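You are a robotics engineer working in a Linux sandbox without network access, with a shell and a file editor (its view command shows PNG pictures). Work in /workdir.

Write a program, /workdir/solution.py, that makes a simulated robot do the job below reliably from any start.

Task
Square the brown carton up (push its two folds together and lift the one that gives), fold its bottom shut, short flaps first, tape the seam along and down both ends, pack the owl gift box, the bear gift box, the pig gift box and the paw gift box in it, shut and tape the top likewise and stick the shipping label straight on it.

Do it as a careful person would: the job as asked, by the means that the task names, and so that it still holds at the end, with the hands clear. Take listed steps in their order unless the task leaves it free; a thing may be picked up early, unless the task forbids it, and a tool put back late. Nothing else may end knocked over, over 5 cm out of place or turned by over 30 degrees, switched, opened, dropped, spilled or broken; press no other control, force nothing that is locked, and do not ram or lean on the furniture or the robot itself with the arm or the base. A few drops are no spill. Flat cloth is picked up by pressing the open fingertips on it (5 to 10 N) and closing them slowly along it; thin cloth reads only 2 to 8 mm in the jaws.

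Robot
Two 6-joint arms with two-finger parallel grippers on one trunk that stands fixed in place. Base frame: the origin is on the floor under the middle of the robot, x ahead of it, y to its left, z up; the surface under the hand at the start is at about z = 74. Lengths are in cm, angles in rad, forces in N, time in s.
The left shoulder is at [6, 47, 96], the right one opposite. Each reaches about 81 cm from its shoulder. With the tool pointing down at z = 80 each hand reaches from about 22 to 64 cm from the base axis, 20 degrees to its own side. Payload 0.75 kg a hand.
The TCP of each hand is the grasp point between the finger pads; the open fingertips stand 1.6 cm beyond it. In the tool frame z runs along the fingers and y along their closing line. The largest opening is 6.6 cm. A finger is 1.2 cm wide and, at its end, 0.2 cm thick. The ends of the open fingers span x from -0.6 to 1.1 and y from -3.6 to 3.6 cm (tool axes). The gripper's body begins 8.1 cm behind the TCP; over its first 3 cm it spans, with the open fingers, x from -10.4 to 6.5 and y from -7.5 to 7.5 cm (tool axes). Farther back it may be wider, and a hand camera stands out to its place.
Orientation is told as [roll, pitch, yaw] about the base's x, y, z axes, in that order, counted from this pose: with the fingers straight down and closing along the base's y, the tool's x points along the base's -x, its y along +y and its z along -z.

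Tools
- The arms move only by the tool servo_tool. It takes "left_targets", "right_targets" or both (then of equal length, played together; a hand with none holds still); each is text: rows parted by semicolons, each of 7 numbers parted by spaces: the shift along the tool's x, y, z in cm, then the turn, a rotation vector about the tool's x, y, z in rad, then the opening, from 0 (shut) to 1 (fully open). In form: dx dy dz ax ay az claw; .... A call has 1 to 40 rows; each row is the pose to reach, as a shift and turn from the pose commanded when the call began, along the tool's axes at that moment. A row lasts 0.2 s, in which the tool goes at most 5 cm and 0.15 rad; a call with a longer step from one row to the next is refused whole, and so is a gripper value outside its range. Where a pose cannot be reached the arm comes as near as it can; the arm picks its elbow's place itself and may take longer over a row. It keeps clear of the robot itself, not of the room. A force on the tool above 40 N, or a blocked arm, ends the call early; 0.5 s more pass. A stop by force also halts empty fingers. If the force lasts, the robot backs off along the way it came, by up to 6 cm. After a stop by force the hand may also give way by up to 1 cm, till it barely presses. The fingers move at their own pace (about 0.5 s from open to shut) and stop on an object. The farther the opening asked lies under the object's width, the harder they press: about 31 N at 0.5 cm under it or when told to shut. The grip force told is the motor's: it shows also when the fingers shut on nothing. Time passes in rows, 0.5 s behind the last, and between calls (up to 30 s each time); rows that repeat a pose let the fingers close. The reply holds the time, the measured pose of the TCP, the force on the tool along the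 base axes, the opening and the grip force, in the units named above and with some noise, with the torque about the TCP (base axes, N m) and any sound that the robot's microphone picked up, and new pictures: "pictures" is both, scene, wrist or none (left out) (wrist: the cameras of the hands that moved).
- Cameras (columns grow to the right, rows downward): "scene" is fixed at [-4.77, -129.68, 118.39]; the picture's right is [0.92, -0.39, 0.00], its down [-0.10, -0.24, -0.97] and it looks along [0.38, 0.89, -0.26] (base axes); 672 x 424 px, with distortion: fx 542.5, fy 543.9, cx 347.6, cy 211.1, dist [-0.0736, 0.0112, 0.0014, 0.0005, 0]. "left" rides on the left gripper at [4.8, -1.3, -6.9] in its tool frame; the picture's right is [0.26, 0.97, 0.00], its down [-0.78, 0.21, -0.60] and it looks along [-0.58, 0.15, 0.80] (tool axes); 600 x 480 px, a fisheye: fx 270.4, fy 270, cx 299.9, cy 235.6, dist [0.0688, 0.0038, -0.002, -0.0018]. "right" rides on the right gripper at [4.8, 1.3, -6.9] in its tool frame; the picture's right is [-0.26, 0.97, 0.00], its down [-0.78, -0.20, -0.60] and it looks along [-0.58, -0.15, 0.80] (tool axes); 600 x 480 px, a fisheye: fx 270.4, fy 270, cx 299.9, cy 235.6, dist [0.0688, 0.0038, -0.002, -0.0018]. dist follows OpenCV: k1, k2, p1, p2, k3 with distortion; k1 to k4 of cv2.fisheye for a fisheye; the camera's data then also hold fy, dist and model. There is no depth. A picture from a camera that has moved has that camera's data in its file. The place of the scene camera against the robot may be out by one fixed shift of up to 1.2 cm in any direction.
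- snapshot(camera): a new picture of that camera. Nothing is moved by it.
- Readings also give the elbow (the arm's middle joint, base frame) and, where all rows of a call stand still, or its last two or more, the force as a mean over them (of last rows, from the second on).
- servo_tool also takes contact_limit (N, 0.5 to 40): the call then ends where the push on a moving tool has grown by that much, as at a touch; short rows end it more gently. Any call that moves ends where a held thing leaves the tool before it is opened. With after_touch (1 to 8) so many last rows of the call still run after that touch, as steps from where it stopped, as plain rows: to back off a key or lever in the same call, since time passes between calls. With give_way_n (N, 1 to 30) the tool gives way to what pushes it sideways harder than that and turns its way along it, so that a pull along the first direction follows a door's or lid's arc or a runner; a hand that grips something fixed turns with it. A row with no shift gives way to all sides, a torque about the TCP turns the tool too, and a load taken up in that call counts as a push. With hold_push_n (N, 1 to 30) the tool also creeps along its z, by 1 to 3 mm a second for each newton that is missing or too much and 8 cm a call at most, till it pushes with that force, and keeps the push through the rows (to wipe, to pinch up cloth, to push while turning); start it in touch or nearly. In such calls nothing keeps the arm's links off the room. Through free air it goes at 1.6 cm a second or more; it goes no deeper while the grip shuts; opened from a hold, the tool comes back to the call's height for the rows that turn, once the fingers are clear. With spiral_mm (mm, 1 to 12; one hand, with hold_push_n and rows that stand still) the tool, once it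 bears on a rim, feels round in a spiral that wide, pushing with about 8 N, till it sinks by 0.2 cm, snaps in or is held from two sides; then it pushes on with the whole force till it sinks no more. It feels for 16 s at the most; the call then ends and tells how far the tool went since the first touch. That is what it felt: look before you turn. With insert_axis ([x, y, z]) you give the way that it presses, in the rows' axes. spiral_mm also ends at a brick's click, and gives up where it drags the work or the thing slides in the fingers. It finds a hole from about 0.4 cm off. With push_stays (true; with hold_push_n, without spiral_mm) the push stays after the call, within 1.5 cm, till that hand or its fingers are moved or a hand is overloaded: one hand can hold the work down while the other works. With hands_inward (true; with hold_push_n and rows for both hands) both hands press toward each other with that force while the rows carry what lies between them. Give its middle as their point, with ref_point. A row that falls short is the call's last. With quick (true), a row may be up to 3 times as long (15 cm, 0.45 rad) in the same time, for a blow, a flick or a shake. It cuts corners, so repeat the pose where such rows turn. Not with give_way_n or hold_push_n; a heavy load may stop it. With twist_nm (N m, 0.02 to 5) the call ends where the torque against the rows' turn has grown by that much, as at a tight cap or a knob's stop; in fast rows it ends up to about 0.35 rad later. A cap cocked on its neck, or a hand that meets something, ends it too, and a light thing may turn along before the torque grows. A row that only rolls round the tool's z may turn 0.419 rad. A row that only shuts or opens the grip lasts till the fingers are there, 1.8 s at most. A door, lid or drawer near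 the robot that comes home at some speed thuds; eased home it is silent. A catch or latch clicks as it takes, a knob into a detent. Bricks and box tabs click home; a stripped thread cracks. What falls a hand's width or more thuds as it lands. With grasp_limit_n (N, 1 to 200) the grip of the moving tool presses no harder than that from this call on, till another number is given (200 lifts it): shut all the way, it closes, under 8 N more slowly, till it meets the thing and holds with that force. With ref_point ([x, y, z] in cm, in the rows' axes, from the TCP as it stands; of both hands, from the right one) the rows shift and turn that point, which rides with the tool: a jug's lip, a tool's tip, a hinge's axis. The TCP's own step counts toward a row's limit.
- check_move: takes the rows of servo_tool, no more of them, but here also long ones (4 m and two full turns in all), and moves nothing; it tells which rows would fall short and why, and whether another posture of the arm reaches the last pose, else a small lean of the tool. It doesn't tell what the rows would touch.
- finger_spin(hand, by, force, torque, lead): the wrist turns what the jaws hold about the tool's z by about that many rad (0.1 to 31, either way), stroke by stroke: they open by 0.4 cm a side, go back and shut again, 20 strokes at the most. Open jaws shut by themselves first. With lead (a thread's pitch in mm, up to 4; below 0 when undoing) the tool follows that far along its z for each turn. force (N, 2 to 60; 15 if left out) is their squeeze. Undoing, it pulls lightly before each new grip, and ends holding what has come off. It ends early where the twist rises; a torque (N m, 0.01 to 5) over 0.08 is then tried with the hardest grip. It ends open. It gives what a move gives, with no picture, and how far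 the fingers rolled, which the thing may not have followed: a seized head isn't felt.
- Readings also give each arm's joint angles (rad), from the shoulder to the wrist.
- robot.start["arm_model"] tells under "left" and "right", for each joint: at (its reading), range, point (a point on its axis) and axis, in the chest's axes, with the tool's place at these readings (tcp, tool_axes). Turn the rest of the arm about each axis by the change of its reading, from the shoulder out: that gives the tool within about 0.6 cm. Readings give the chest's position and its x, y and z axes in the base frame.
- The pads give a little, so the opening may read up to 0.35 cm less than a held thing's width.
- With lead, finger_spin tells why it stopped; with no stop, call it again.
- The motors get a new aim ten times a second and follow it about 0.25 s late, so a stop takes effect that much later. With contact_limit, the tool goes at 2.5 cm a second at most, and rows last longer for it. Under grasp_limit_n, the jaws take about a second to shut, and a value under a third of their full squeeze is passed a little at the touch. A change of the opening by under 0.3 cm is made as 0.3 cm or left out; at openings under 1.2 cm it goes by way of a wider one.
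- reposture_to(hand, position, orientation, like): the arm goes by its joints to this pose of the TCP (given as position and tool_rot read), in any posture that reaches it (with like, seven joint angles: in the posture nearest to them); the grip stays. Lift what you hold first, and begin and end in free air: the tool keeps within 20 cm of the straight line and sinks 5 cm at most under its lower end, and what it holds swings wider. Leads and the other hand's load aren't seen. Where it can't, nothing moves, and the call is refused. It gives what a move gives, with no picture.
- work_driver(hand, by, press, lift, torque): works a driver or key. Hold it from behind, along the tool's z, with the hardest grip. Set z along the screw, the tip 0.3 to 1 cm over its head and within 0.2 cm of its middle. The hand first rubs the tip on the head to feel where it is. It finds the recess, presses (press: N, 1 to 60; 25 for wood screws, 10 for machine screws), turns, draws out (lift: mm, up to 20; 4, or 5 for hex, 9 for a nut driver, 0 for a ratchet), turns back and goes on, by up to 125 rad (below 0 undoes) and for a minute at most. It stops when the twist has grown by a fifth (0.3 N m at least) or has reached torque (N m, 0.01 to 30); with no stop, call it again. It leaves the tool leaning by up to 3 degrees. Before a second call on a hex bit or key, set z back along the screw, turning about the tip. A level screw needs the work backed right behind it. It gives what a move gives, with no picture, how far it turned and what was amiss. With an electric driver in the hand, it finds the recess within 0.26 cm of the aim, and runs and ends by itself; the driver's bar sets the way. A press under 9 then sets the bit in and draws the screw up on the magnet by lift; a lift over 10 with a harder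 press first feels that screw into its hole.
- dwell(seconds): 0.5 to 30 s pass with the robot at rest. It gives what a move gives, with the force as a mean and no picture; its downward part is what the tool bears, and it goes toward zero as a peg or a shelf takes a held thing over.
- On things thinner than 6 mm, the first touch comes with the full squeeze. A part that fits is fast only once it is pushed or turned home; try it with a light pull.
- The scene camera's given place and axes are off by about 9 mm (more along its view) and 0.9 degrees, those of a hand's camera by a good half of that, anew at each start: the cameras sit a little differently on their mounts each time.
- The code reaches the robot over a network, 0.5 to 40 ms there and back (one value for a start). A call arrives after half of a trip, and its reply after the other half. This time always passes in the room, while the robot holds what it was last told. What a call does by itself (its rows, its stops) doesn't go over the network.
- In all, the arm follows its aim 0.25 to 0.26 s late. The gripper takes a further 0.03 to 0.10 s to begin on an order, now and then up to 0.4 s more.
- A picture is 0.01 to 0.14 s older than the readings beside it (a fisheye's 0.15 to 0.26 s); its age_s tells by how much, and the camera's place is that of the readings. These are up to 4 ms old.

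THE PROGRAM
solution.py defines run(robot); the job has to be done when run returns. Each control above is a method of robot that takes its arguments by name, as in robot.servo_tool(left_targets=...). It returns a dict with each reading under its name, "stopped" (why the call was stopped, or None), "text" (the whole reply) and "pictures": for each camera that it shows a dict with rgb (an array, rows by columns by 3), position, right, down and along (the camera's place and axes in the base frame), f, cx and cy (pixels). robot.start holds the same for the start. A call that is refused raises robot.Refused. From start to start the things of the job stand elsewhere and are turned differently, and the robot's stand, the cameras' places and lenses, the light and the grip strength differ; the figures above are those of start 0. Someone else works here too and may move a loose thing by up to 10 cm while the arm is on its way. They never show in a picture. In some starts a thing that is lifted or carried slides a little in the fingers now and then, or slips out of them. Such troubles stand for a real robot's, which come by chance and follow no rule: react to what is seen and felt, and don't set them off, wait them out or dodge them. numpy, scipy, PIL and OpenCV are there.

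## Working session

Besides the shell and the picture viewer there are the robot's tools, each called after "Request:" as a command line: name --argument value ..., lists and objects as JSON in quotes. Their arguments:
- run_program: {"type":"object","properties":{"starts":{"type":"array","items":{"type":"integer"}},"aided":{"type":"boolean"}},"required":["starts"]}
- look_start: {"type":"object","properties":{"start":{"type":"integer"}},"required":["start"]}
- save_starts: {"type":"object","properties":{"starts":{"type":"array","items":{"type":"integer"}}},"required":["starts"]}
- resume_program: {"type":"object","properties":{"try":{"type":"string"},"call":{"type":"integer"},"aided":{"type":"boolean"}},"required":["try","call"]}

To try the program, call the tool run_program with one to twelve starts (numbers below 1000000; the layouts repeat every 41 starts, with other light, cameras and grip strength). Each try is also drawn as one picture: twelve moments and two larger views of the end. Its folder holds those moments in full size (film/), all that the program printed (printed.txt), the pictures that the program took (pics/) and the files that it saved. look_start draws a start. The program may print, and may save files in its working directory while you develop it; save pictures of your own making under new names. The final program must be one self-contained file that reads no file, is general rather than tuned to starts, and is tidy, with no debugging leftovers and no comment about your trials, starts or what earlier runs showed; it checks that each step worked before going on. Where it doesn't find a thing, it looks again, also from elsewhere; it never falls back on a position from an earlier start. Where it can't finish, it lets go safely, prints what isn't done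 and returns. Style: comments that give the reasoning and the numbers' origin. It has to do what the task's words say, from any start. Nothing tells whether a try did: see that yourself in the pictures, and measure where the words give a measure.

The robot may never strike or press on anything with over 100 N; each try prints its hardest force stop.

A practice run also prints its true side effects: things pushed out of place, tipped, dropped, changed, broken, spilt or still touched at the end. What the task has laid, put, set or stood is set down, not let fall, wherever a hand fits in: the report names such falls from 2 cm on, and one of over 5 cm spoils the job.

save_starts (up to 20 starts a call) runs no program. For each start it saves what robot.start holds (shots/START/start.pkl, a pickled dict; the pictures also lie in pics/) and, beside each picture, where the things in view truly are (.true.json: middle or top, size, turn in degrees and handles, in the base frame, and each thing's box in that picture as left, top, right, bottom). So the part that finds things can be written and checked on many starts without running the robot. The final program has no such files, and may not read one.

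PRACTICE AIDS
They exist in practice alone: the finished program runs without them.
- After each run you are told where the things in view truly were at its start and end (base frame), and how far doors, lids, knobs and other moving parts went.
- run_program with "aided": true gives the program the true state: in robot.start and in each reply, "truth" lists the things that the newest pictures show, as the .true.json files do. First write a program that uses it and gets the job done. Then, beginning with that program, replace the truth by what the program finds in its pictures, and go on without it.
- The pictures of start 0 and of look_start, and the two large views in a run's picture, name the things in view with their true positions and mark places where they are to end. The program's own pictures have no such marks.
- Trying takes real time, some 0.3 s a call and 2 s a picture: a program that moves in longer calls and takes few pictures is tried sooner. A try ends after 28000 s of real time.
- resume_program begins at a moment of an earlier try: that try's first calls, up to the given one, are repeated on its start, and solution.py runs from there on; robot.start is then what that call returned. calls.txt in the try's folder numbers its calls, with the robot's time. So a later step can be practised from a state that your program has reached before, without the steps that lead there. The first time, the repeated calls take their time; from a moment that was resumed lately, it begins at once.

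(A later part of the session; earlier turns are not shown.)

```bash
cd /workdir && cat p/70_plans.py
```

```text
# ==== Planning the steps ==========================================================================
# Each planner lists the ways in which a step could be done and returns the one with most room.

PAD = at(z=0.5)  # the pads bear 0.5 cm behind the fingertips; a held thing swivels about that point
ALL_ROUND = range(-180, 180, 45)


def plan_look(scene, hand, beside, target, distance, slope, azimuth=None):
    """A pose from which the hand's camera looks down on a point at about this slope. The point is
    put some 20 degrees from the fingers' line, where the open fingers hide nothing."""
    o = options(azimuth=range(-180, 180, 20), slope=slope - vec(0, 10, 20, 30, -10),
                roll=range(-180, 180, 30), off=(8, 20, 32), far=(1, 0.85, 1.2))
    paths = (at(*target) @ rz(o.azimuth) @ ry(o.slope) @ rx(o.roll) @ at(-distance * o.far)
             @ ry(o.off - 90) @ DOWN @ at(*-CAMERA[hand.side]))
    cost = ((o.slope - slope) / 15) ** 2 + ((o.off - 20) / 20) ** 2 + (4 * (o.far - 1)) ** 2
    cost += norm(posture(hand.side, paths)[0] - posture(hand.side, hand.aim)[0]) / 300
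    if azimuth is not None:
        cost += (wrap(o.azimuth - azimuth) / 25) ** 2
    return scene.best(hand.side, paths, 1, scene.blocks(), o, cost, hand.load.bulk, beside, 3.5)


def plan_tour(scene, side, beside, random):
    """Nine poses that look at the things, in postures as unlike each other as can be."""
    marks = np.array([place(block.pose) for block in scene.blocks()])
    o = options(draw=range(1500))
    targets = 0.7 * random.choice(marks, o.draw.shape) + 0.3 * marks.mean(0)
    azimuth, slope, roll, far = random.uniform((-180, 30, -70, 20), (180, 90, 70, 34), o.draw.T.shape + (4,)).T
    paths = (at(*np.moveaxis(targets, -1, 0)) @ rz(azimuth) @ ry(slope) @ rx(roll) @ at(-far) @ ry(-70)
             @ DOWN @ at(*-CAMERA[side]))
    plans = scene.ranked(side, paths, 1, scene.blocks(), o, beside=beside, enough=5, count=90)
    poses = np.array([plan.path[0] for plan in plans if plan.room > 4])
    expect(len(poses) >= 9, f'the {side} hand has no room to look round')
    joints, chosen = posture(side, poses)[0] / (20, 15, 25, 25, 18, 80), [0]
    while len(chosen) < 9:
        chosen.append(norm(joints[:, None] - joints[chosen]).min(1).argmax())
    return poses[sorted(chosen, key=lambda k: -joints[k, 5])]


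# ---- Gift boxes

def plan_take_gift(scene, name, side, carton=None):
    """Across a side that fits the jaws, at the box's middle, so that it hangs in balance; and, if
    it is to go into a carton, with a grip that gets it there."""
    gift = scene.things[name]
    fits = [a for a, half in ((0, gift.half[1]), (90, gift.half[0])) if 2 * half < JAW - 1]
    o = options(azimuth=[a + turn for a in fits for turn in (0, 180)],
                lean=(-25, -12, 0, 10, 20, 28, 36, 45), tilt=(0, -12, 12), along=vec(0, -0.25, 0.25, -0.5, 0.5) * gift.half[0])
    grips = rz(o.azimuth) @ at(o.along) @ pointing(0, o.lean, 0, o.tilt) @ PAD
    cost = ((o.lean - PACKING_LEAN) / 15) ** 2 + (o.tilt / 8) ** 2 + o.along ** 2
    plans = scene.ranked(side, gift.pose @ grips @ at(z=vec(-13, -6, 0)), 1, scene.blocks(name), o, cost,
                         enough=1.2, count=12 if carton else 1)
    if carton:
        plans = [tightened(plan, plan_pack(scene, carton, name, side, inv(gift.pose) @ plan.path[-1]).room)
                 for plan in plans]
    return min(plans, key=lambda plan: plan.cost)


def plan_lift(scene, hand):
    """Straight up, or first aside if the box lies under the label or a flap."""
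    o = options(aside=(0, 2, 4), azimuth=ALL_ROUND)
    aside = o.aside * vec(0.5, 1, 1, 1, 1)
    paths = at(aside * cos(o.azimuth), aside * sin(o.azimuth), vec(0.8, 1.2, 3, 5, 8)) @ hand.aim
    return scene.best(hand.side, paths, hand.width / JAW, scene.blocks(), o, o.aside / 10, hand.load.bulk, enough=1)


def plan_park_gift(scene, gift, side, grip, needed, packer):
    """To a free place that the other steps don't need, within easy reach of the hand that packs.
    The other hand may also choose a needed place, from which the box is then moved on."""
    radius = norm(gift.half[:2])
    spots = lattice(range(22, 64, 2), range(-50, 44, 2), [TABLE + gift.half[2]])
    there = balls(spots[:, None], radius)
    free = np.array([scene.gaps(there, scene.blocks()).min(1), scene.inside_edge(spots) - radius + 1,
                     gap_between(there, needed)])
    crowded, outside, in_the_way = np.maximum(5 - free, 0) ** 2 / 2 + 99 * (free < 1)
    reach = norm(spots[:, None, :2] - [SHOULDER[side][:2], SHOULDER[packer][:2]])
    costs = (crowded + outside + np.minimum(in_the_way, 999 if side == packer else 4)
             + (np.maximum(np.abs(reach - 46).max(1) - 8, 0) / 3) ** 2 + norm(spots - place(gift.pose)) / 30)
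    o = options(spot=np.argsort(costs)[:300], turn=range(0, 360, 20))
    k = o.spot.astype(int)
    paths = at(spots[k, 0], spots[k, 1], spots[k, 2] + vec(7, 0)) @ rz(o.turn) @ grip
    plans = scene.ranked(side, paths, 1, scene.blocks(), o,
                         costs[k] + np.abs(wrap(o.turn - yaw(gift.pose))) / 200, enough=3, count=400)

    def later(plan):
        taking = plan_take_gift(scene.without(gift=gift.but(pose=plan.path[-1] @ inv(grip))), 'gift', packer)
        yield tightened(taking, 6 * taking.room, 3)

    return cheapest([(plan.cost, plan) for plan in plans], later)[0]


# The order of packing, and for each box how far from the seam it goes and on top of which. The
# short flaps have to swing far into the carton to stay shut, so the boxes go in two stacks across
# its middle, where those flaps leave 6 cm free.
SLOTS = {'owl': (-3.2, None), 'pig': (5.0, None), 'paw': (4.8, 'pig'), 'bear': (-3.2, 'owl')}
PACKING_LEAN = 28  # lifts the hand's bracket over the rim, and still keeps its camera off the boxes


def slot(name):
    """The box's middle in the carton's frame."""
    y, below = SLOTS[name]
    return vec(0, y, BOARD - WALL + GIFT_SIZES[name][2] / 2 + (GIFT_SIZES[below][2] if below else 0))


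def plan_pack(scene, carton, name, side, grip):
    """Down near the middle, out to the slot below the rim but above the other boxes, and down.

    The box may come down a little tilted; it then stands on an edge and settles when let go.
    """
    half, (_, y, z) = vec(*GIFT_SIZES[name]) / 2, slot(name)
    o = options(turn=range(-90, 181, 90 if half[0] == half[1] else 180),
                pitch=(0, -6, 6, -14, 14), tilt=(0, -8, 8))
    attitude = rz(o.turn) @ rx(o.tilt) @ ry(o.pitch)
    heights = z - half[2] + np.abs(attitude[..., 2, :3]) @ half + vec(19, 9, 5.5, 0)
    paths = carton.pose @ at(0, y * vec(0.3, 0.5, 1, 1), heights) @ attitude @ grip
    packed = [Block(carton.pose @ at(*slot(other)) @ rz(90), vec(*GIFT_SIZES[other]) / 2, 1)
              for other in itertools.takewhile(name.__ne__, SLOTS)]
    blocks = scene.blocks('carton', *SLOTS) + worked_on(carton.blocks(), 0.1) + packed
    return scene.best(side, paths, 0.92, blocks, o, (o.pitch / 10) ** 2 + (o.tilt / 10) ** 2, enough=1.5)


# ---- Squaring up

def plan_stroke(scene, carton, goal):
    """Fingertips that are pressed on the carton's middle slide it over the table. Pressed on the
    flat carton's left part, they turn it about the other end of the wall that it lies on."""
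    turns = apart(carton.pose, goal)[1] > 1
    if isinstance(carton, Flat):
        handle, claw = at(0, 5, 0.9) if turns else at(0, -WIDTH, 1.2), 0
    else:
        handle, claw = at(z=0.3), 1  # on either side of the tape
    o = options(roll=ALL_ROUND, lean=(0, 15))
    track = blend(carton.pose, goal, vec(0, 0, 0.33, 0.67, 1, 1))
    paths = track @ handle @ at(z=vec(5, 0, 0, 0, 0, 5)) @ pointing(0, o.lean, o.roll)
    blocks = scene.blocks('carton')
    plan = scene.best(RIGHT, paths, claw, blocks, o, o.lean / 15 + np.abs(o.roll) / 400)
    sweep = moved(track, carton.bulk)
    gaps = scene.gaps(sweep, blocks)[:, len(FIXED) + 2:]
    spare = (gaps - np.minimum(gaps[0], 1.5)).min(initial=0)
    return tightened(plan, 2 + 2 * spare)._replace(swept=np.concatenate([plan.swept, sweep], 1))


def plan_drag(scene, carton, goal):
    """A stroke that turns the carton and one that slides it, as needed and in the better order."""
    turn = Flat.PIVOT @ rz(yaw(goal.pose) - yaw(carton.pose)) @ inv(Flat.PIVOT)
    return min(([plan_stroke(scene, carton.but(pose=first), last)
                 for first, last in ((carton.pose, between), (between, goal.pose)) if not near(first, last, 0.1, 1)]
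                for between in (carton.pose @ turn, goal.pose @ inv(turn))),
               key=lambda plans: sum(plan.cost for plan in plans))


def on_arc(angle):
    """Where the right fold is, in the flat carton's frame, when the short walls have risen so."""
    return at(0, -LENGTH - 2 * WIDTH * cos(angle), BOARD / 2 + 2 * WIDTH * sin(angle))


OVERBEND = 133  # creases spring back by some 45 degrees, and the walls' go no further than 135


def hardest_squeeze(flat):
    """The right arm stops as blocked once a push bends its first joint by about 7 degrees."""
    lever = abs(apply(inv(flat.pose), [SHOULDER[RIGHT]])[0, 0])
    return min(625 / lever, 15)


def plan_square(scene, flat, risen=Flat.ANGLE):
    """The ends of shut fingers against the two folds, leaning so that nothing else touches them.
    A flat pad would bear on both layers and hold them shut."""
    o = options(x=(0, -2.5, 2.5), lean=(35, 40, 46), swing=(0, -20, 20, -40, 40), roll=(90, -90))
    cost = (o.x / 3) ** 2 + (o.swing / 30) ** 2
    blocks = scene.blocks('carton')
    wall = Block(flat.pose @ at(0, LENGTH) @ rx(5) @ at(z=WIDTH), vec(DEPTH, 0.2, WIDTH), 5)
    paths = (flat.pose @ at(o.x, LENGTH + vec(2.2, 2.2, 0.3, 5, 12), vec(8, 0, 0, 6, 17))
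             @ pointing(o.swing - 90, o.lean, o.roll))
    left = scene.best(LEFT, paths, 0, blocks + [wall], o, cost + ((o.lean - 42) / 15) ** 2)
    way = np.concatenate([at(0, -LENGTH - 2 * WIDTH - 2.2, vec(8, 0)), at(0, -2.2) @ on_arc(vec(risen)),
                          on_arc(np.linspace(risen, OVERBEND, 6))])
    paths = flat.pose @ at(o.x) @ way @ pointing(o.swing + 90, o.lean, o.roll)
    cost += ((o.lean - 35) / 15) ** 2 + ((o.x - left.choice.x) / 3) ** 2 + max(14 - hardest_squeeze(flat), 0) ** 2
    right = scene.best(RIGHT, paths, 0, blocks, o, cost)
    # Overbent, the left wall leans far out, and the carton may have slid 2 cm that way.
    leaning = flat.pose @ at(0, LENGTH + 2) @ rx(90 - OVERBEND) @ at(z=WIDTH)
    sweep = moved(leaning, filling((DEPTH, 0.2, WIDTH), 0.8))
    return tightened(left, scene.gaps(sweep, blocks).min()), right


def plan_stand(scene, tube, goal):
    """The upper bottom flap is pinched close to its crease, where it hardly bends. The carton is
    tipped onto its top flaps and turned, just clear of the table."""
    o = options(roll=(0, 180), lean=(0, -10, 10, -20, 20), short=(0.8, 2.2), turn=(0, 180), lift=(3, 9))
    grip = at(0, WIDTH + BOARD / 2, o.short) @ pointing(0, o.lean, o.roll)
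    slanted = at(0, WIDTH + BOARD / 2, o.short) @ pointing(0, o.lean, o.roll, -10)  # clears the bench
    middle = tube.pose @ at(z=-WALL / 2)
    share, tipped = vec(0, 0.05, 0.15, 0.4, 0.7, 1, 1), vec(90, 60, 30, 0, 0, 0, 0)
    x, y, _ = (place(middle) + np.outer(share, place(goal.pose) - place(middle))).T
    z = TABLE + (WIDTH + BOARD) * sin(tipped) + (goal.height - WALL / 2) * cos(tipped) + o.lift * vec(1, 1, 1, 1, 1, 1, 0)
    track = (at(x, y, z) @ rz(yaw(middle) + share * wrap(yaw(goal.pose) + o.turn - yaw(middle)))
             @ rx(tipped) @ at(z=WALL / 2))
    paths = chain(tube.pose @ at(0, vec(0.5, 0), vec(11, 0)) @ slanted, track @ grip, at(z=9.5) @ track[:, -1:] @ grip)
    cost = (o.lean / 15) ** 2 + o.short / 2 + o.lift / 20
    blocks = scene.blocks('carton')
    frames = chain(np.tile(tube.pose, (1, 2, 1, 1)), track, track[:, -1:])
    sweeps = moved(track, tube.bulk)
    cost = cost[:, 0] + np.maximum(2 - scene.gaps(sweeps, blocks).min((1, 2)), 0) ** 2
    flap = Block(frames @ tube.parts[3].pose @ at(z=-1.5), tube.parts[3].half, 9)
    return scene.best(RIGHT, paths, 0.9, blocks + [flap], o, cost)


# ---- Flaps

def flap_way(flap, other, angle):
    """A fingertip's way from above and beside a flap round its crease, in the crease's frame. It
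    goes nearer to the crease as the flap turns in, not to run off it.

    If the two flaps stand unlike, pushing both would shove the carton aside. Then the one that is
    further in goes first, and pins the carton down for the other."""
    if angle < 0:
        stages = np.linspace(max(flap, other), angle, 4)
    elif min(flap, other) > 45 or abs(flap - other) < 15:
        stages = np.linspace(min(flap, other, 50), angle, 4)
    else:
        stages = (min(flap, 50), 90, 90, angle) if flap > other else (flap, flap, 90, angle)
    angles = np.interp(np.linspace(0, 3, 10), range(4), stages)
    radii = np.interp(angles * np.sign(angle), (-45, 0, 45, 90, 130), (7, 6.3, 6.3, 5.3, 4.8))
    ends = vec(FLAP, radii[0]) * sin(angles[0])
    beside = ends.min() - 2.7 if angle > 0 else ends.max() + 2.9
    above = max(FLAP * cos(flap) + 3, FLAP * cos(other) + 3, 7)
    return at(np.r_[beside, beside, radii * sin(angles)], 0,
              np.r_[above, radii[0] * cos(angles[0]), radii * cos(angles)])


def plan_bend(scene, carton, pair, angle):
    """Both hands at once push opposite flaps, so that the light carton stays where it is."""
    # Past 90 degrees a finger that leans more would bear on the rim.
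    lean = 10 if angle < 0 else 42 if angle <= 90 else 0
    o = options(lean=lean + vec(0, -12, 8), tilt=(0, -15, 15, -28, 28, -40, 40), roll=ALL_ROUND, y=(0, -2, 2))
    cost = ((o.lean - lean) / 15) ** 2 + (o.tilt / 35) ** 2 + (o.roll % 90) / 200 + (o.y / 2) ** 2
    hands = at(0, o.y) @ pointing(0, o.lean, o.roll, o.tilt)
    panels = [block for i, block in enumerate(carton.blocks()) if i not in pair]
    blocks = scene.blocks('carton') + worked_on(panels, 3)
    creases = carton.pose @ carton.creases
    leftness = norm(place(creases) - SHOULDER[RIGHT]) - norm(place(creases) - SHOULDER[LEFT])
    pair = sorted(pair, key=lambda flap: -leftness[flap])
    return best_pair(*(
        scene.ranked(side, creases[flaps[0]] @ flap_way(*carton.flaps[flaps], angle) @ hands, 0,
                     blocks, o, cost, enough=1.5, count=50)
        for side, flaps in zip(SIDES, (pair, pair[::-1]))))


def plan_slide(scene, carton, goal, side=RIGHT, beside=NOTHING):
    """One flap is pinched down to its crease, and the carton is led over the table by it."""
    standing = [i for i in range(4) if abs(carton.flaps[i]) < 55]
    expect(standing, 'no flap stands up to lead the carton by')
    o = options(flap=standing, roll=(90, -90), tilt=(0, -15, 15), short=(0.8, 2.5))
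    flap = o.flap.astype(int)
    share = vec(0, 0, 0.25, 0.5, 0.75, 1, 1)
    track = (at(*np.outer(place(goal.pose) - place(carton.pose), share)) @ carton.pose
             @ rz(share * wrap(yaw(goal.pose) - yaw(carton.pose), 180)))
< truncated lines 258-279 >
..., y, z and its handle `tilt` ahead."""
    return at(x, y, z) @ ry(90 + tilt) @ rx(-90) @ at(*-Gun.ROLLER)


def plan_take_gun(scene, gun):
    """The wrist's end stop may be in the way; a grip a little askew just turns the gun."""
    o = options(askew=(0, -4, 4, -8, 8, -12, 12), hang=GUN_HANG - vec(0, 7, 14))
    paths = gun.pose @ at(4.85, 0, vec(13, 5, 0)) @ rz(o.askew) @ at(-4.85) @ gun_grip(o.hang)
    scene = scene.without('gun')
    scene.bare = np.maximum(scene.bare, 3)  # there is no other grip, whatever lies near
    return scene.best(RIGHT, paths, 0.8, scene.blocks(), o,
                      (o.askew / 10) ** 2 + ((o.hang - GUN_HANG) / 12) ** 2, enough=1)


def plan_right_gun(scene, gun, home):
    """A fallen gun is led over the table by its handle, as far toward its place as the arm can.
    One that stands is rolled until it tips onto its proper side; one on the wrong side, until it
    stands."""
    o = options(share=(1, 0.75, 0.5, 0.25, 0), lean=(0, -20, 20, 40), roll=(0, 180))
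    rolled = 90 * round(atan2(gun.pose[2, 1], gun.pose[2, 2]) / 90)
    share, level = np.linspace(0, 1, 6), at(*place(gun.pose @ at(*Gun.HUB))) @ rz(yaw(gun.pose))
    track = (blend(level, home.pose @ at(*Gun.HUB), o.share * share)
             @ rx({0: 0, 90: -55, -90: 55}.get(rolled, 85) * share) @ inv(level) @ gun.pose)
    rims = np.vstack([Gun.outline[:, 0], Gun.ROLLER + lattice([0], [-1.25], (-2.4, 2.4))])
    lowest = apply(track, rims)[..., 2].min(-1)
    track = at(z=lowest[:, :1] - lowest) @ track
    paths = track @ at(4.85) @ rx(-rolled) @ pointing(0, o.lean, o.roll) @ PAD
    paths = chain(paths[:, :1] @ at(z=-11), paths, at(z=3) @ paths[:, -1:] @ at(z=-8))
    blocks = scene.blocks('gun')
    gaps = np.delete(scene.gaps(moved(track, Gun.bulk), blocks), 1, -1).min(-1)
    cost = 6 * (1 - o.share) + np.abs(o.lean) / 30 + 30 * np.maximum(np.minimum(gaps[:, :1], 1) - gaps, 0)
    return scene.best(RIGHT, paths, 0.9, blocks, o, cost.max(1), enough=1.5)


# The roller's way: x, z, the gun's tilt, and the push along x and z. The roller's radius is 1.25,
# and the gun gives by 0.5 in the fingers. Tape sticks under about 4 N and takes as much to unwind.
# The roller goes wide of both corners, because it would catch in the step between the flaps and
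# the wall; the tape is drawn taut over them.
ON_WALL, ON_TOP, TAPE_DOWN = LENGTH + BOARD + 0.75, BOARD / 2 + 0.75, -4.5
TAPE_START = vec((-16, -1, -40, 0, 0), (-ON_WALL - 2, TAPE_DOWN, -40, 0, 0),
                 (-ON_WALL - 0.5, TAPE_DOWN, -40, 1, 0), (-ON_WALL, TAPE_DOWN, -40, 5.5, 0))
TAPE_UP = vec((-ON_WALL, -3, -40, 5.5, 4), (-ON_WALL, 0.2, -40, 5.5, 5), (-12.3, 1.4, -35, 3, 5),
              (-11.7, 1.9, -28, 2, 3), (-10.8, 1.4, -15, 2, -3), (-10.5, ON_TOP, -8, 1, -12),
              (-3, ON_TOP, 0, 2, -13))
TAPE_ON = vec((5, ON_TOP, 15, 2, -13), (10, ON_TOP, 35, 2, -12), (12, ON_TOP, 40, 1, -9),
              (13, 1.4, 45, 0, -4), (14.3, 0.9, 62, 0, 0), (14.3, -1.7, 62, 0, 0),
              (ON_WALL, -1.7, 62, -5.5, 0), (ON_WALL, TAPE_DOWN, 62, -5.5, -1))
TAPE_CUT = vec(*[(ON_WALL, TAPE_DOWN, tilt, -4, 0) for tilt in (48, 40, 32, 24)])
TAPE_OFF = vec((17, TAPE_DOWN, 35, 0, 0), (16, 8, 10, 0, 0))


def plan_hold(scene, carton):
    """The left hand's two holds: open, with a finger on each long flap and its camera looking
    along the seam; and, once the tape holds the flaps, shut and beside the gun's way."""
    shut = carton.with_flaps(range(4), 90)
    blocks = scene.blocks('carton', 'gun') + worked_on(shut.blocks(), 5)
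    o = options(azimuth=(150, 160, 170, 180), lean=(28, 35, 42, 48))
    paths = carton.pose @ at(6, 0, vec(10, 0.3)) @ pointing(o.azimuth, o.lean)
    both = scene.best(LEFT, paths, 1, blocks, o, ((o.azimuth - 170) / 25) ** 2 + ((o.lean - 35) / 15) ** 2)
    o = options(azimuth=(95, 110, 125, 140), lean=(40, 47), x=(1, 3))
    paths = carton.pose @ at(o.x, -5.8, vec(5, 0.4)) @ pointing(o.azimuth, o.lean)
    return both, scene.best(LEFT, paths, 0, blocks, o, ((o.azimuth - 110) / 25) ** 2 + o.x / 5 - o.lean / 50 + 1)


def plan_tape(scene, carton, grip, holds):
    halves = np.vstack([TAPE_START, TAPE_UP]), np.vstack([TAPE_ON, TAPE_CUT, TAPE_OFF])
    path = carton.pose @ gun_at(*np.vstack(halves).T[:3]) @ grip
    beside = np.repeat([hold.swept[-1] for hold in holds], [len(half) for half in halves], 0)
    return scene.best(RIGHT, path[None], 0.3, scene.blocks('carton', 'gun'), options(only=[0]),
                      load=moved(inv(grip), Gun.bulk), beside=beside, enough=1.5)


# ---- Turning over

def plan_steady(scene, carton):
    """The left fingertips on the taped end, to pin the carton while the right ones push in."""
    o = options(azimuth=range(140, 260, 20), lean=(10, 20, 30, 40), x=(1, 3))
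    paths = carton.pose @ at(o.x, 5.5, vec(8, 0.4)) @ pointing(o.azimuth, o.lean)
    return scene.best(LEFT, paths, 0, scene.blocks('carton'), o, (o.lean / 40) ** 2 + o.x / 5)


def plan_turn_over(scene, carton, goal):
    """A shut carton offers only one grip: the side edge of a long flap at its open end. One finger
    nudges the short flap in to get behind it. The carton is rolled over about the seam with that
    flap passing over the top. The hand then points upward, which the table doesn't allow, so the
    carton is set on its far edge and laid down while the flap swivels in the fingers."""
    o = options(pitch=(28, 34), level=(2, 8), high=(20, 23), late=(0, 1), flap=(1, -1))
    half = carton.height / 2
    start = carton.pose @ at(z=-half)

    def grip(pitch, out=0.0):
        return (at(1.8 - LENGTH - out, o.flap * (WIDTH + BOARD / 2), 3.7 - half)
                @ pointing(0, 90 - pitch) @ PAD)

    tilts = (o.pitch + o.level) * vec(1, 0.75, 0.5, 0.25, 0)
    landing = (goal.pose @ at(LENGTH + 0.2, 0, -goal.height) @ ry(tilts)
               @ at(-LENGTH - 0.2, 0, half + BOARD / 2) @ rx(180))
    rolled = np.linspace(0, 1, 9)
    share = np.where(o.late, rolled ** 2, rolled)
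    first, last = place(start) + 8 * Z, place(landing[:, :1]) + 4 * Z
    x, y, z = np.moveaxis(first + share[..., None] * (last - first), -1, 0)
    z = z + (TABLE + o.high - z) * sin(180 * rolled)
    track = (at(x, y, z) @ rz(yaw(start) + share * wrap(yaw(goal.pose) - yaw(start)))
             @ ry(tilts[:, :1] * np.maximum(2 * rolled - 1, 0)) @ rx(180 * o.flap * rolled))
    paths = chain(start @ at(z=vec(10, 0, 0)) @ grip(o.pitch, vec(5, 4, 0)), track @ grip(o.pitch),
                  landing @ grip(tilts - o.level),
                  at(z=vec(0, 10)) @ landing[:, -1:] @ grip(-o.level, 5))
    blocks = scene.blocks('carton')
    gaps = scene.gaps(moved(track, balls(carton.bulk[:, :3] + half * Z, 2.5)), blocks, bare=-1)
    cost = (o.pitch - 28) / 10 + (o.high - 20) / 20 + o.level / 20 + (o.flap < 0)
    cost = cost[:, 0] + np.maximum(2.5 - gaps.min((1, 2)), 0) ** 2
    return scene.best(RIGHT, paths, 0.5, blocks, o, cost)


# ---- The label

LABEL_BITE = 1.6  # of the 2.4 cm that overhang the feeder


def plan_take_label(scene, feeder):
    """By the faces of its free end, with the hand as level as its bulk allows; then back and up."""
    o = options(roll=(90, -90), askew=(0, -10, 10, -20, 20, -30, 30), lean=(70, 62))
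    paths = (feeder.pose @ at(LABEL_BITE) @ rz(o.askew)
             @ at(vec(-6, -3.5, 0, -2, -5, -6), 0, vec(5, -0.2, -0.2, 0.2, 2, 14))
             @ pointing(0, o.lean, o.roll))
    return scene.best(LEFT, paths, 0.5, scene.blocks('feeder'), o,
                      (o.askew / 15) ** 2 + (70 - o.lean) / 8)


def label_grip(taken):
    """The hand in the label's frame. The label takes the fingers' slope, and droops 13 degrees."""
    return at(LABEL_BITE) @ ry(-13) @ rz(taken.askew) @ pointing(0, 90, taken.roll)


def label_spot(carton, choice):
    """Along the seam on one half of the top, as the leaflet shows."""
    return carton.pose @ at(0, choice.half, BOARD / 2) @ rz(choice.turn) @ at(-Label.HALF[0])


def plan_lay_label(scene, carton, grip):
    """Straight down; the far end touches first, too lightly to stick, and slides into place."""
    o = options(half=(3.5, -3.5), turn=(0, 180), lean=(65, 58))
    (x, y, _), fingers = place(grip), grip[:3, 2]
    paths = (label_spot(carton, o) @ at(x, y) @ rz(atan2(fingers[1], fingers[0]))
             @ at(vec(-0.5, 0, -3, -5, -8), 0, vec(10, 0.6, 0.6, 1.3, 7))
             @ pointing(0, o.lean, -90 * np.sign(grip[2, 1])))
    blocks = scene.blocks('carton') + worked_on(carton.blocks(), 9)
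    return scene.best(LEFT, paths, 0.2, blocks, o, (65 - o.lean) / 10)


def plan_pat(scene, label, spots, beside=NOTHING):
    """The right fingertips come down on these spots of the label, counted from its middle."""
    o = options(azimuth=range(-90, 91, 30), lean=(10, 25), roll=(0, 180))
    points = apply(label.pose @ at(Label.HALF[0]), [(*spots[0], 9), *((*spot, 0.2) for spot in spots)])
    blocks = scene.blocks('carton', 'label') + worked_on(scene.things['carton'].blocks(), 9)
    return scene.best(RIGHT, at(*points.T) @ pointing(o.azimuth, o.lean, o.roll), 0, blocks, o, o.lean / 50,
                      beside=beside, enough=1.5)


# ---- Where each step is done

SHORT_FOLD, LONG_FOLD = 145, 90  # a crease that is held for 20 s keeps 0.6 of its bend
EASED, SPREAD = -20, -45  # flaps that stand so are out of a hand's way, or of a loaded one's
SPLAY, SPLAYED = {EASED: -35, SPREAD: -72}, (EASED, EASED, SPREAD, SPREAD)


def cheapest(candidates, planner):
    """Of (cost, value) pairs, the value for which the planner's plans add least, with these."""
    lowest, choice = np.inf, None
    for cost, value in sorted(candidates, key=lambda candidate: candidate[0]):
        plans, more = [], iter(planner(value))
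        while cost < lowest - 0.3:
            plan = next(more, None)
            if plan is None:
                lowest, choice = cost, (value, plans)
            else:
                plans.append(plan)
                cost += plan.cost
    expect(choice, 'there is no room for the carton on the table')
    return choice


def carton_spots(scene, carton, xs, ys, azimuths, inside):
    """Places where the carton stands clear, with its middle at least `inside` the table's edge."""
    for x, y, azimuth in lattice(xs, ys, azimuths):
        spot = carton.standing(x, y, azimuth)
        room = scene.gaps(moved(spot.pose, spot.bulk), scene.blocks('carton')).min()
        margin = scene.inside_edge(place(spot.pose)) - inside
        if room > 1 and margin > 0:
            yield max(4 - room, 0) ** 2 / 3 + max(4 - margin, 0) ** 2 / 8, spot


def spots_near(scene, carton, xs, ys, turns, bother):
    x, y, _ = place(carton.pose)
    for cost, spot in carton_spots(scene, carton, x + vec(*xs), y + vec(*ys), yaw(carton.pose) + vec(*turns), 7):
        yield cost + bother + apart(spot.pose, carton.pose)[0] / 8, spot


def taping_plans(scene, carton):
    holds = plan_hold(scene, carton)
    yield from holds
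    for hang in (GUN_HANG - 8, GUN_HANG + 10):
        yield plan_tape(scene, carton, gun_grip(hang), holds)


def upright_at(carton, flaps):
    return Carton(None, flaps, floored=True).put_at(carton)


def choose_taping_spot(scene):
    """The gun gets round both ends only if the seam runs from the far right to the near left."""
    def plans(carton):
        yield from taping_plans(scene, upright_at(carton, SPLAYED))
        shut = carton.with_flaps(range(4), 90)
        x, y, _ = place(carton.pose)
        yield plan_turn_over(scene, shut, upright_at(carton, SPLAYED).standing(x, y + 6, 105))
        yield plan_steady(scene, shut)
        yield from taping_plans(scene, carton)
        for end in (carton.with_flaps(LONG, EASED), upright_at(carton, SPLAYED)):
            yield from plan_bend(scene, end.with_flaps(SHORT, 90), LONG, LONG_FOLD)

    spots = carton_spots(scene, Carton(None), range(32, 49, 2), range(-26, -3, 2), (127, 135, 143, 151), 7.5)
    return cheapest([(cost + (norm(place(spot.pose) - SHOULDER[RIGHT]) / 4 - 11.7) ** 2 / 4, spot)
                     for cost, spot in spots], plans)


def choose_folding_spot(scene, taping):
    """For the short flaps the left hand points straight down, so the taping spot may be too far."""
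    def plans(carton):
        for end in (carton.with_flaps(LONG, EASED), upright_at(carton, SPLAYED)):
            yield from plan_bend(scene, end, SHORT, SHORT_FOLD)
            if carton is not taping:
                yield plan_slide(scene, end.with_flaps(SHORT, 90), end.put_at(taping))
        yield from plan_bend(scene, carton, LONG, SPLAY[EASED])

    return cheapest([(0, taping), *spots_near(scene, taping, range(-8, 5, 2), range(0, 15, 2), (0, -15, -30), 3)], plans)


def packing_plans(scene, carton, side):
    for name in ('paw', 'pig', 'owl', 'bear'):
        yield plan_pack(scene, carton, name, side, pointing(0, PACKING_LEAN) @ PAD)


def choose_packing_spot(scene, taping, side=LEFT):
    """Near enough to the left arm, and where the right one can set the carton down and fetch it."""
    def plans(carton):
        yield from packing_plans(scene, carton, side)
        yield plan_turn_over(scene, taping.with_flaps(range(4), 90), carton)
        yield plan_slide(scene, carton.with_flaps(range(4), 0), carton, LEFT)
        yield plan_slide(scene, carton, upright_at(taping, SPLAYED))
        for pair in (LONG, SHORT):
            yield from plan_bend(scene, carton.with_flaps(pair, 0), pair, SPLAY[SPLAYED[pair[0]]])

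    return cheapest(carton_spots(scene, upright_at(taping, SPLAYED), range(28, 47, 2), range(-18, 13, 2),
                                 (85, 95, 105, 115, 125, 135), 5.5), plans)


def choose_squaring_spot(scene, flat, folding):
    """Where the carton lies, or else the nearest place with room for both hands at its folds."""
    def plans(spot):
        yield from plan_square(scene, spot)
        yield plan_stand(scene, raised(Flat(spot.pose @ at(0, 2)), 90), folding)
        if spot is not flat:
            yield from plan_drag(scene, flat, spot)

    spots = [(0, flat)]
    for x, y, turn in lattice(range(-15, 7, 3), range(-12, 19, 3), (0, -12, 12, -24, 24)):
        pose = at(x, y) @ flat.pose @ Flat.PIVOT @ rz(turn) @ inv(Flat.PIVOT)
        ends = apply(pose @ Flat.MIDDLE, [(0, -LENGTH - WIDTH - 3, 0), (0, LENGTH + WIDTH + 3, 0)])
        if scene.inside_edge(ends).min() > 7:
            spots.append((6 + np.hypot(x, y) / 8 + abs(turn) / 6, Flat(pose)))
    return cheapest(spots, plans)


def choose_labelling_spot(scene, carton):
    """Where the carton stands, or else the nearest place that leaves the way to the feeder free."""
    def plans(spot):
        there = scene.without(carton=spot)
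        yield (taken := plan_take_label(there, scene.things['feeder']))
        yield plan_lay_label(there, spot, label_grip(taken.choice))
        if spot is not carton:
            yield from plan_drag(scene, carton, spot)

    return cheapest([(0, carton), *spots_near(scene, carton, range(-8, 5, 2), range(-16, 9, 2), [0], 8)], plans)
```

```bash
cd /workdir && cat p/40_rig.py; cat tmp/turn.py; cat mk.py
```

```text
# ==== Driving the arms ============================================================================
# The joints are springs with friction. Each is sent further than it is meant to go: by what its
# friction holds back, by what it sags, and by what a wanted push or a load bends it. The figures
# come from comparing commands with readings, in free air and pressing on the table.

FRICTION = vec(0.2, 0.63, 0.4, 0.3, 0.3, 0.3)
SAG = vec(0, 0.23, 0.11, 0, 0, 0)
STIFFNESS = vec(6000, 24000, 22000, 7800, 3700, 1040)  # N cm for each radian
JAW = 6.6
REST = {side: at(30, -38 * MIRROR[side], 106) @ pointing(20 * MIRROR[side], 0) for side in SIDES}

# A waypoint with the force that the hand is to exert there.
Push = namedtuple('Push', 'pose force')
# What a hand carries, in the hand's frame; `contact` is the point with which it pushes.
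Load = namedtuple('Load', 'bulk grip weight balance contact', defaults=[NOTHING, None, 0.0, 0 * Z, 0 * Z])


class Hand:
    """One hand: where it is meant to be (`aim`), was sent (`sent`) and is (`now`)."""

    def __init__(self, side, reply):
        self.side, self.load, self.faults = side, Load(), np.zeros(9)
        self.read(reply)
        self.claw = min(self.width / JAW, 1.0)
        self.halt()

    def read(self, reply):
        roll, pitch, turn = np.degrees(reply[self.side + '_tool_rot'])
        self.reading = at(*reply[self.side + '_position']) @ rz(turn) @ ry(pitch) @ rx(roll) @ DOWN @ TIP
        self.now = truly(self.side, self.reading, self.faults)
        self.width = reply[self.side + '_width']

    def correct(self, faults):
        self.faults = self.faults + faults
        now = truly(self.side, self.reading, self.faults)
        self.aim, self.now = now @ inv(self.now) @ self.aim, now

    def halt(self):
        self.aim, self.sent = self.now, self.reading
        self.force, self.drag = 0 * Z, SAG / FRICTION

    @property
    def miss(self):
        return place((self.now - self.aim) @ at(*self.load.contact))

    def hold(self, thing, grip):
        self.load = Load(moved(inv(grip), thing.bulk), grip, thing.WEIGHT,
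                         *apply(inv(grip), [thing.BALANCE, thing.CONTACT]))

    def trim(self, share):
        """Rows count from the robot's last command, which is never told. A hand that rests off
        its aim in free air shows that this lies elsewhere than thought."""
        self.sent = self.sent @ blend(at(), inv(self.aim) @ self.now, share)

    def bulk(self):
        return arm_bulk(self.side, posture(self.side, self.now)[0], self.claw, self.load.bulk)

    def commands(self, poses, forces):
        """What to send so that the hand passes through these poses with these forces."""
        joints = posture(self.side, at(*-self.faults[6:]) @ [self.aim, *poses])[0]
        drags = []
        for step in wrap(np.diff(joints, axis=0)):
            self.drag = np.clip(self.drag + step / 0.23, -1, 1)
            drags.append(self.drag)
        joints = joints[1:]
        points = [self.load.contact, self.load.balance]
        nudged = tip_at(self.side, joints[:, None] + np.degrees(1e-4) * np.eye(6))
        levers = (apply(nudged, points) - apply(tip_at(self.side, joints), points)[:, None]) / 1e-4
        torques = np.einsum('njk,nk->nj', levers[:, :, 0], forces)
        torques += levers[:, :, 1, 2] * self.load.weight
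        joints = joints - self.faults[:6] + FRICTION * drags - SAG + np.degrees(torques / STIFFNESS)
        return tip_at(self.side, np.clip(joints, JOINT_LOW, JOINT_HIGH))


class Rig:
    def __init__(self, robot, scene):
        self.robot, self.scene = robot, scene
        self.hands = {side: Hand(side, robot.start) for side in SIDES}
        self.left, self.right = self.hands.values()
        self.heard = ''
        self.random = np.random.default_rng(0)

    def take(self, reply):
        for hand in self.hands.values():
            hand.read(reply)
        self.heard += str(reply.get('heard', ''))
        return reply

    def wait(self, seconds):
        calls = int(np.ceil(seconds / 30))
        for _ in range(calls):
            self.take(self.robot.dwell(seconds=max(seconds / calls, 0.5)))

    def send(self, commands, **limits):
        """Plays poses row by row. Tells whether a touch that was asked for ended them early."""
        for first in range(0, len(next(iter(commands.values()))), 40):
            rows = {}
            for side, poses in commands.items():
                hand, poses = self.hands[side], poses[first:first + 40]
                steps = to_steps(TIP @ inv(hand.sent) @ poses @ inv(TIP))
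                rows[side + '_targets'] = '; '.join(
                    ' '.join('%.4f' % v for v in (*s[:3], *np.radians(s[3:]), hand.claw))
                    for s in steps)
                hand.sent = poses[-1]
            reply = self.take(self.robot.servo_tool(**rows, **limits))
            why = reply['stopped'] or next((key for key in reply if 'out of reach' in key), None)
            if why:
                touched = 'contact_limit' in limits and 'as much as was asked' in why
                for side in SIDES:
                    if side in commands or side + ' hand' in why:
                        self.hands[side].halt()
                expect(touched, why)
                return True
        return False

    def move(self, ways, speed=8.0, stay=0, **limits):
        """Takes the hands straight from waypoint to waypoint, in step with each other.

        `ways` gives each hand its poses or pushes. A row lasts 0.2 s; in it a hand turns at most
        6.5 degrees and its push changes by at most 1.5 N, which bends the arm by up to 1.3 cm.
        """
        keys = {side: [Push(self.hands[side].aim, self.hands[side].force)]
                + [key if isinstance(key, Push) else Push(key, 0 * Z) for key in way]
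                for side, way in ways.items()}
        poses, forces = ({side: [] for side in ways} for _ in range(2))
        for k in range(1, max(map(len, keys.values()))):
            legs = {side: (way[min(k, len(way)) - 1], way[min(k, len(way) - 1)])
                    for side, way in keys.items()}
            rows = max(max(*np.divide(apart(a.pose, b.pose), (0.2 * speed, min(0.7 * speed, 6.5))),
                           norm(b.force - a.force) / 1.5, 1) for a, b in legs.values())
            shares = np.linspace(0, 1, int(np.ceil(rows)) + 1)[1:]
            for side, (a, b) in legs.items():
                poses[side] += list(blend(a.pose, b.pose, shares))
                forces[side] += list(a.force + np.outer(shares, b.force - a.force))
        commands = {}
        for side in ways:
            hand = self.hands[side]
            commands[side] = hand.commands(poses[side] + poses[side][-1:] * stay,
                                           np.array(forces[side] + forces[side][-1:] * stay))
            hand.aim, hand.force = keys[side][-1]
        # A trim, or friction that changes sides, may make a step too long for one row.
        legs = {side: list(zip([self.hands[side].sent, *way], way)) for side, way in commands.items()}
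        rows = np.max([[np.divide(apart(*leg), (4.5, 8)) for leg in way] for way in legs.values()], (0, 2))
        return self.send({side: np.concatenate([blend(*leg, np.linspace(0, 1, int(n) + 2)[1:])
                                                for leg, n in zip(way, rows)])
                          for side, way in legs.items()}, **limits)

    def glide(self, ways, speed=8.0):
        """A move that ends in free air, where the hands can be trimmed."""
        self.move(ways, speed)
        for side in ways:
            hand = self.hands[side]
            if not near(hand.aim, hand.now, 1.5, 6):
                hand.trim(1)
                self.move({side: [hand.aim]})
            hand.trim(0.6)

    def grip(self, side, claw, force=200):
        """Opens or shuts the fingers and tells the width at which they stand."""
        hand = self.hands[side]
        hand.claw = claw
        self.move({side: [Push(hand.aim, hand.force)]}, stay=3 if force == 200 else 7,
                  grasp_limit_n=force)
        return hand.width

    def press(self, side, pose, force, within=2.0):
        """Presses on a surface that is thought to lie at `pose`, and tells where it does lie.

        The arm is a spring, so the force is right only once the aim is where the hand is held.
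        """
        hand, along, found = self.hands[side], force / norm(force), pose
        self.move({side: [Push(pose, hand.force if hand.force.any() else 0.3 * force), Push(pose, force)]}, 5)
        for _ in range(3):
            sunk = hand.miss @ along
            found = at(*sunk * along) @ found
            expect(apart(found, pose)[0] < within, f'the {side} hand met no surface where expected')
            self.move({side: [Push(found, force)]})
            if abs(hand.miss @ along) < 0.2:
                break
        return found

    def travel(self, side, goal, claw=None):
        """Takes a hand to a pose in free air, round whatever is in the way."""
        hand = self.hands[side]
        if claw is None or hand.load.grip is not None:
            claw = hand.claw
        route = self.route(hand, goal, max(claw, hand.claw))
        hand.claw, poses = claw, []
        for first, last in zip(route, route[1:]):
            probe = tip_at(side, np.linspace(first, last, 21))
            rows = 20 * np.max(np.transpose(apart(probe[:-1], probe[1:])) / (3.4, 6.3))
            poses += list(tip_at(side, np.linspace(first, last, int(rows) + 2)[1:]))
        self.glide({side: poses}, 18)

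    def route(self, hand, goal, claw):
        """Postures between which the joints can run evenly with 3 cm to spare, or near the two
        ends with as much as there is. Ways round are drawn at random, mostly with the arm raised."""
        side, load = hand.side, hand.load.bulk
        ends, span = posture(side, np.array([hand.aim, goal]))
        expect(joint_room(ends[1], span[1]) > -0.3, f'a pose is out of the {side} arm\'s reach')
        blocks, beside = self.scene.blocks(), self.hands[OTHER[side]].bulk()

        def spare(routes, samples):
            joints = np.concatenate([np.linspace(routes[:, k], routes[:, k + 1], samples, axis=1)
                                     for k in range(routes.shape[1] - 1)], 1)
            bulk = arm_bulk(side, joints, claw, load)
            gaps = np.dstack([self.scene.gaps(bulk, blocks, bare=-1), gap_to_itself(bulk, load) + 2,
                              gap_between(bulk, beside) - 1])
            needed = 3.0
            for end in ([0], [-1]):
                gone = norm(bulk[..., :3] - bulk[:, end, :, :3]).max(-1, keepdims=True)
                needed = np.minimum(needed, gaps[:, end] + 0.15 * gone - 0.7)
            outward = apply(rz(-MIRROR[side] * joints[..., 0]) @ at(*-SHOULDER[side]) @ links(side, joints)[2], [0 * Z])
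            return np.minimum(gaps - needed, outward[..., 0] - 6).min((1, 2))

        if spare(ends[None], 60)[0] >= 0:
            return ends
        nearest, most = None, -np.inf
        for spread in np.linspace(0.5, 2, 10):
            shares = np.sort(np.clip(self.random.uniform(-0.4, 1.4, (30, 2, 6)), 0, 1), 1)
            vias = ends[0] + shares * (ends[1] - ends[0])
            vias += spread * self.random.normal((0, -14, -6, 0, 0, 0), (6, 12, 14, 8, 12, 8), vias.shape)
            routes = np.insert(np.clip(vias, JOINT_LOW + 6, JOINT_HIGH - 6), [0, 2], ends, axis=1)
            lengths = norm(np.diff(routes, axis=1) * (2, 2, 1.5, 1, 1, 0.7)).sum(1)
            rough = spare(routes, 8)
            for i in np.argsort(lengths - 1000 * np.minimum(rough, 0))[:3]:
                fine = spare(routes[[i]], 40)[0]
                if fine >= 0:
                    return routes[i]
                if fine > most:
                    nearest, most = routes[i], fine
        expect(most > -1.5, f'the {side} hand finds no free way')
        return nearest

    def back_off(self, side):
        """Out of whatever a hand was doing: back along its fingers, and up."""
        hand = self.hands[side]
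        if hand.now[2, 3] < TABLE + 28:
            back = hand.now @ at(z=-5)
            self.move({side: [hand.now, back, at(z=8) @ back]}, 5)

    def rests(self, side):
        return near(self.hands[side].aim, REST[side], 3, 10)

    def rest(self, *sides):
        for side in sides:
            if not self.rests(side):
                self.travel(side, REST[side], 1.0)


exec(open('d2.py').read())
for d in sorted(glob.glob('runs/'+sys.argv[1]+'*')):
    if not os.path.exists(d+'/log.pkl'): continue
    L=pickle.load(open(d+'/log.pkl','rb'))
    if 8 not in L['states']: continue
    t0=L['states'][8]['t']; t1=L['states'].get(9,{'t':1e9})['t']; o=[]; last=None
    ev=[(rep['t'],0,rep,h) for rep,h in L['calls']]+[(s['reply']['t'],1,s,0) for s in L['shots']]
    for t,kind,rep,h in sorted(ev,key=lambda e:e[:2]):
        if not t0<t<t1: continue
        if kind:
            v = tuple(round(rep['T'].get(f'brown carton {n} top flap', {'now': np.nan})['now'], 1) for n in ('left', 'right', 'front', 'back'))
            if v!=last: o.append(str(v))
            last=v
        elif abs(norm(h[RIGHT][2])-5)<.1:
            u=h[RIGHT][2]/5; o.append('[r%.1f l%.1f w%.1f]'%(place(h[RIGHT][1]-h[RIGHT][0])@u,place(h[LEFT][1]-h[LEFT][0])@u,rep['right_width']))
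    print(d[5:],*o)
"""mk.py [final] | mk.py [from=RUN:STEP] [last=K] [rescue=1] [quiet=1] [add=file]"""
import sys, glob, pickle, zlib, py_compile
A = dict(a.split('=') if '=' in a else (a, 1) for a in sys.argv[1:])
s = ''.join(open(f).read() for f in sorted(glob.glob('/workdir/p/[1-8]*.py')))
if 'final' not in A:
    res, first = None, 0
    if 'from' in A:
        r, first = A['from'].split(':'); d = glob.glob('/workdir/runs/' + (r.replace('.', '_start') if '.' in r else r + '*'))[0]; S = pickle.load(open(d + '/log.pkl', 'rb'))['states'][int(first)]
        res = zlib.compress(pickle.dumps(S)); print('resume', d.split('/')[-1], 'call', S['call'])
    s += ''.join(open('/workdir/' + f).read() for f in ['truth.py', 'dev_log.py', 'dev_job.py'] + ([A['add']] if 'add' in A else []))
    s += f"\nRESUME = {res!r}\nFIRST, LAST, RESCUE, QUIET = {first}, {A.get('last', 99)}, {A.get('rescue', 0)}, {A.get('quiet', 0)}\n"
open('/workdir/solution.py', 'w').write(s); py_compile.compile('/workdir/solution.py', doraise=True)
```

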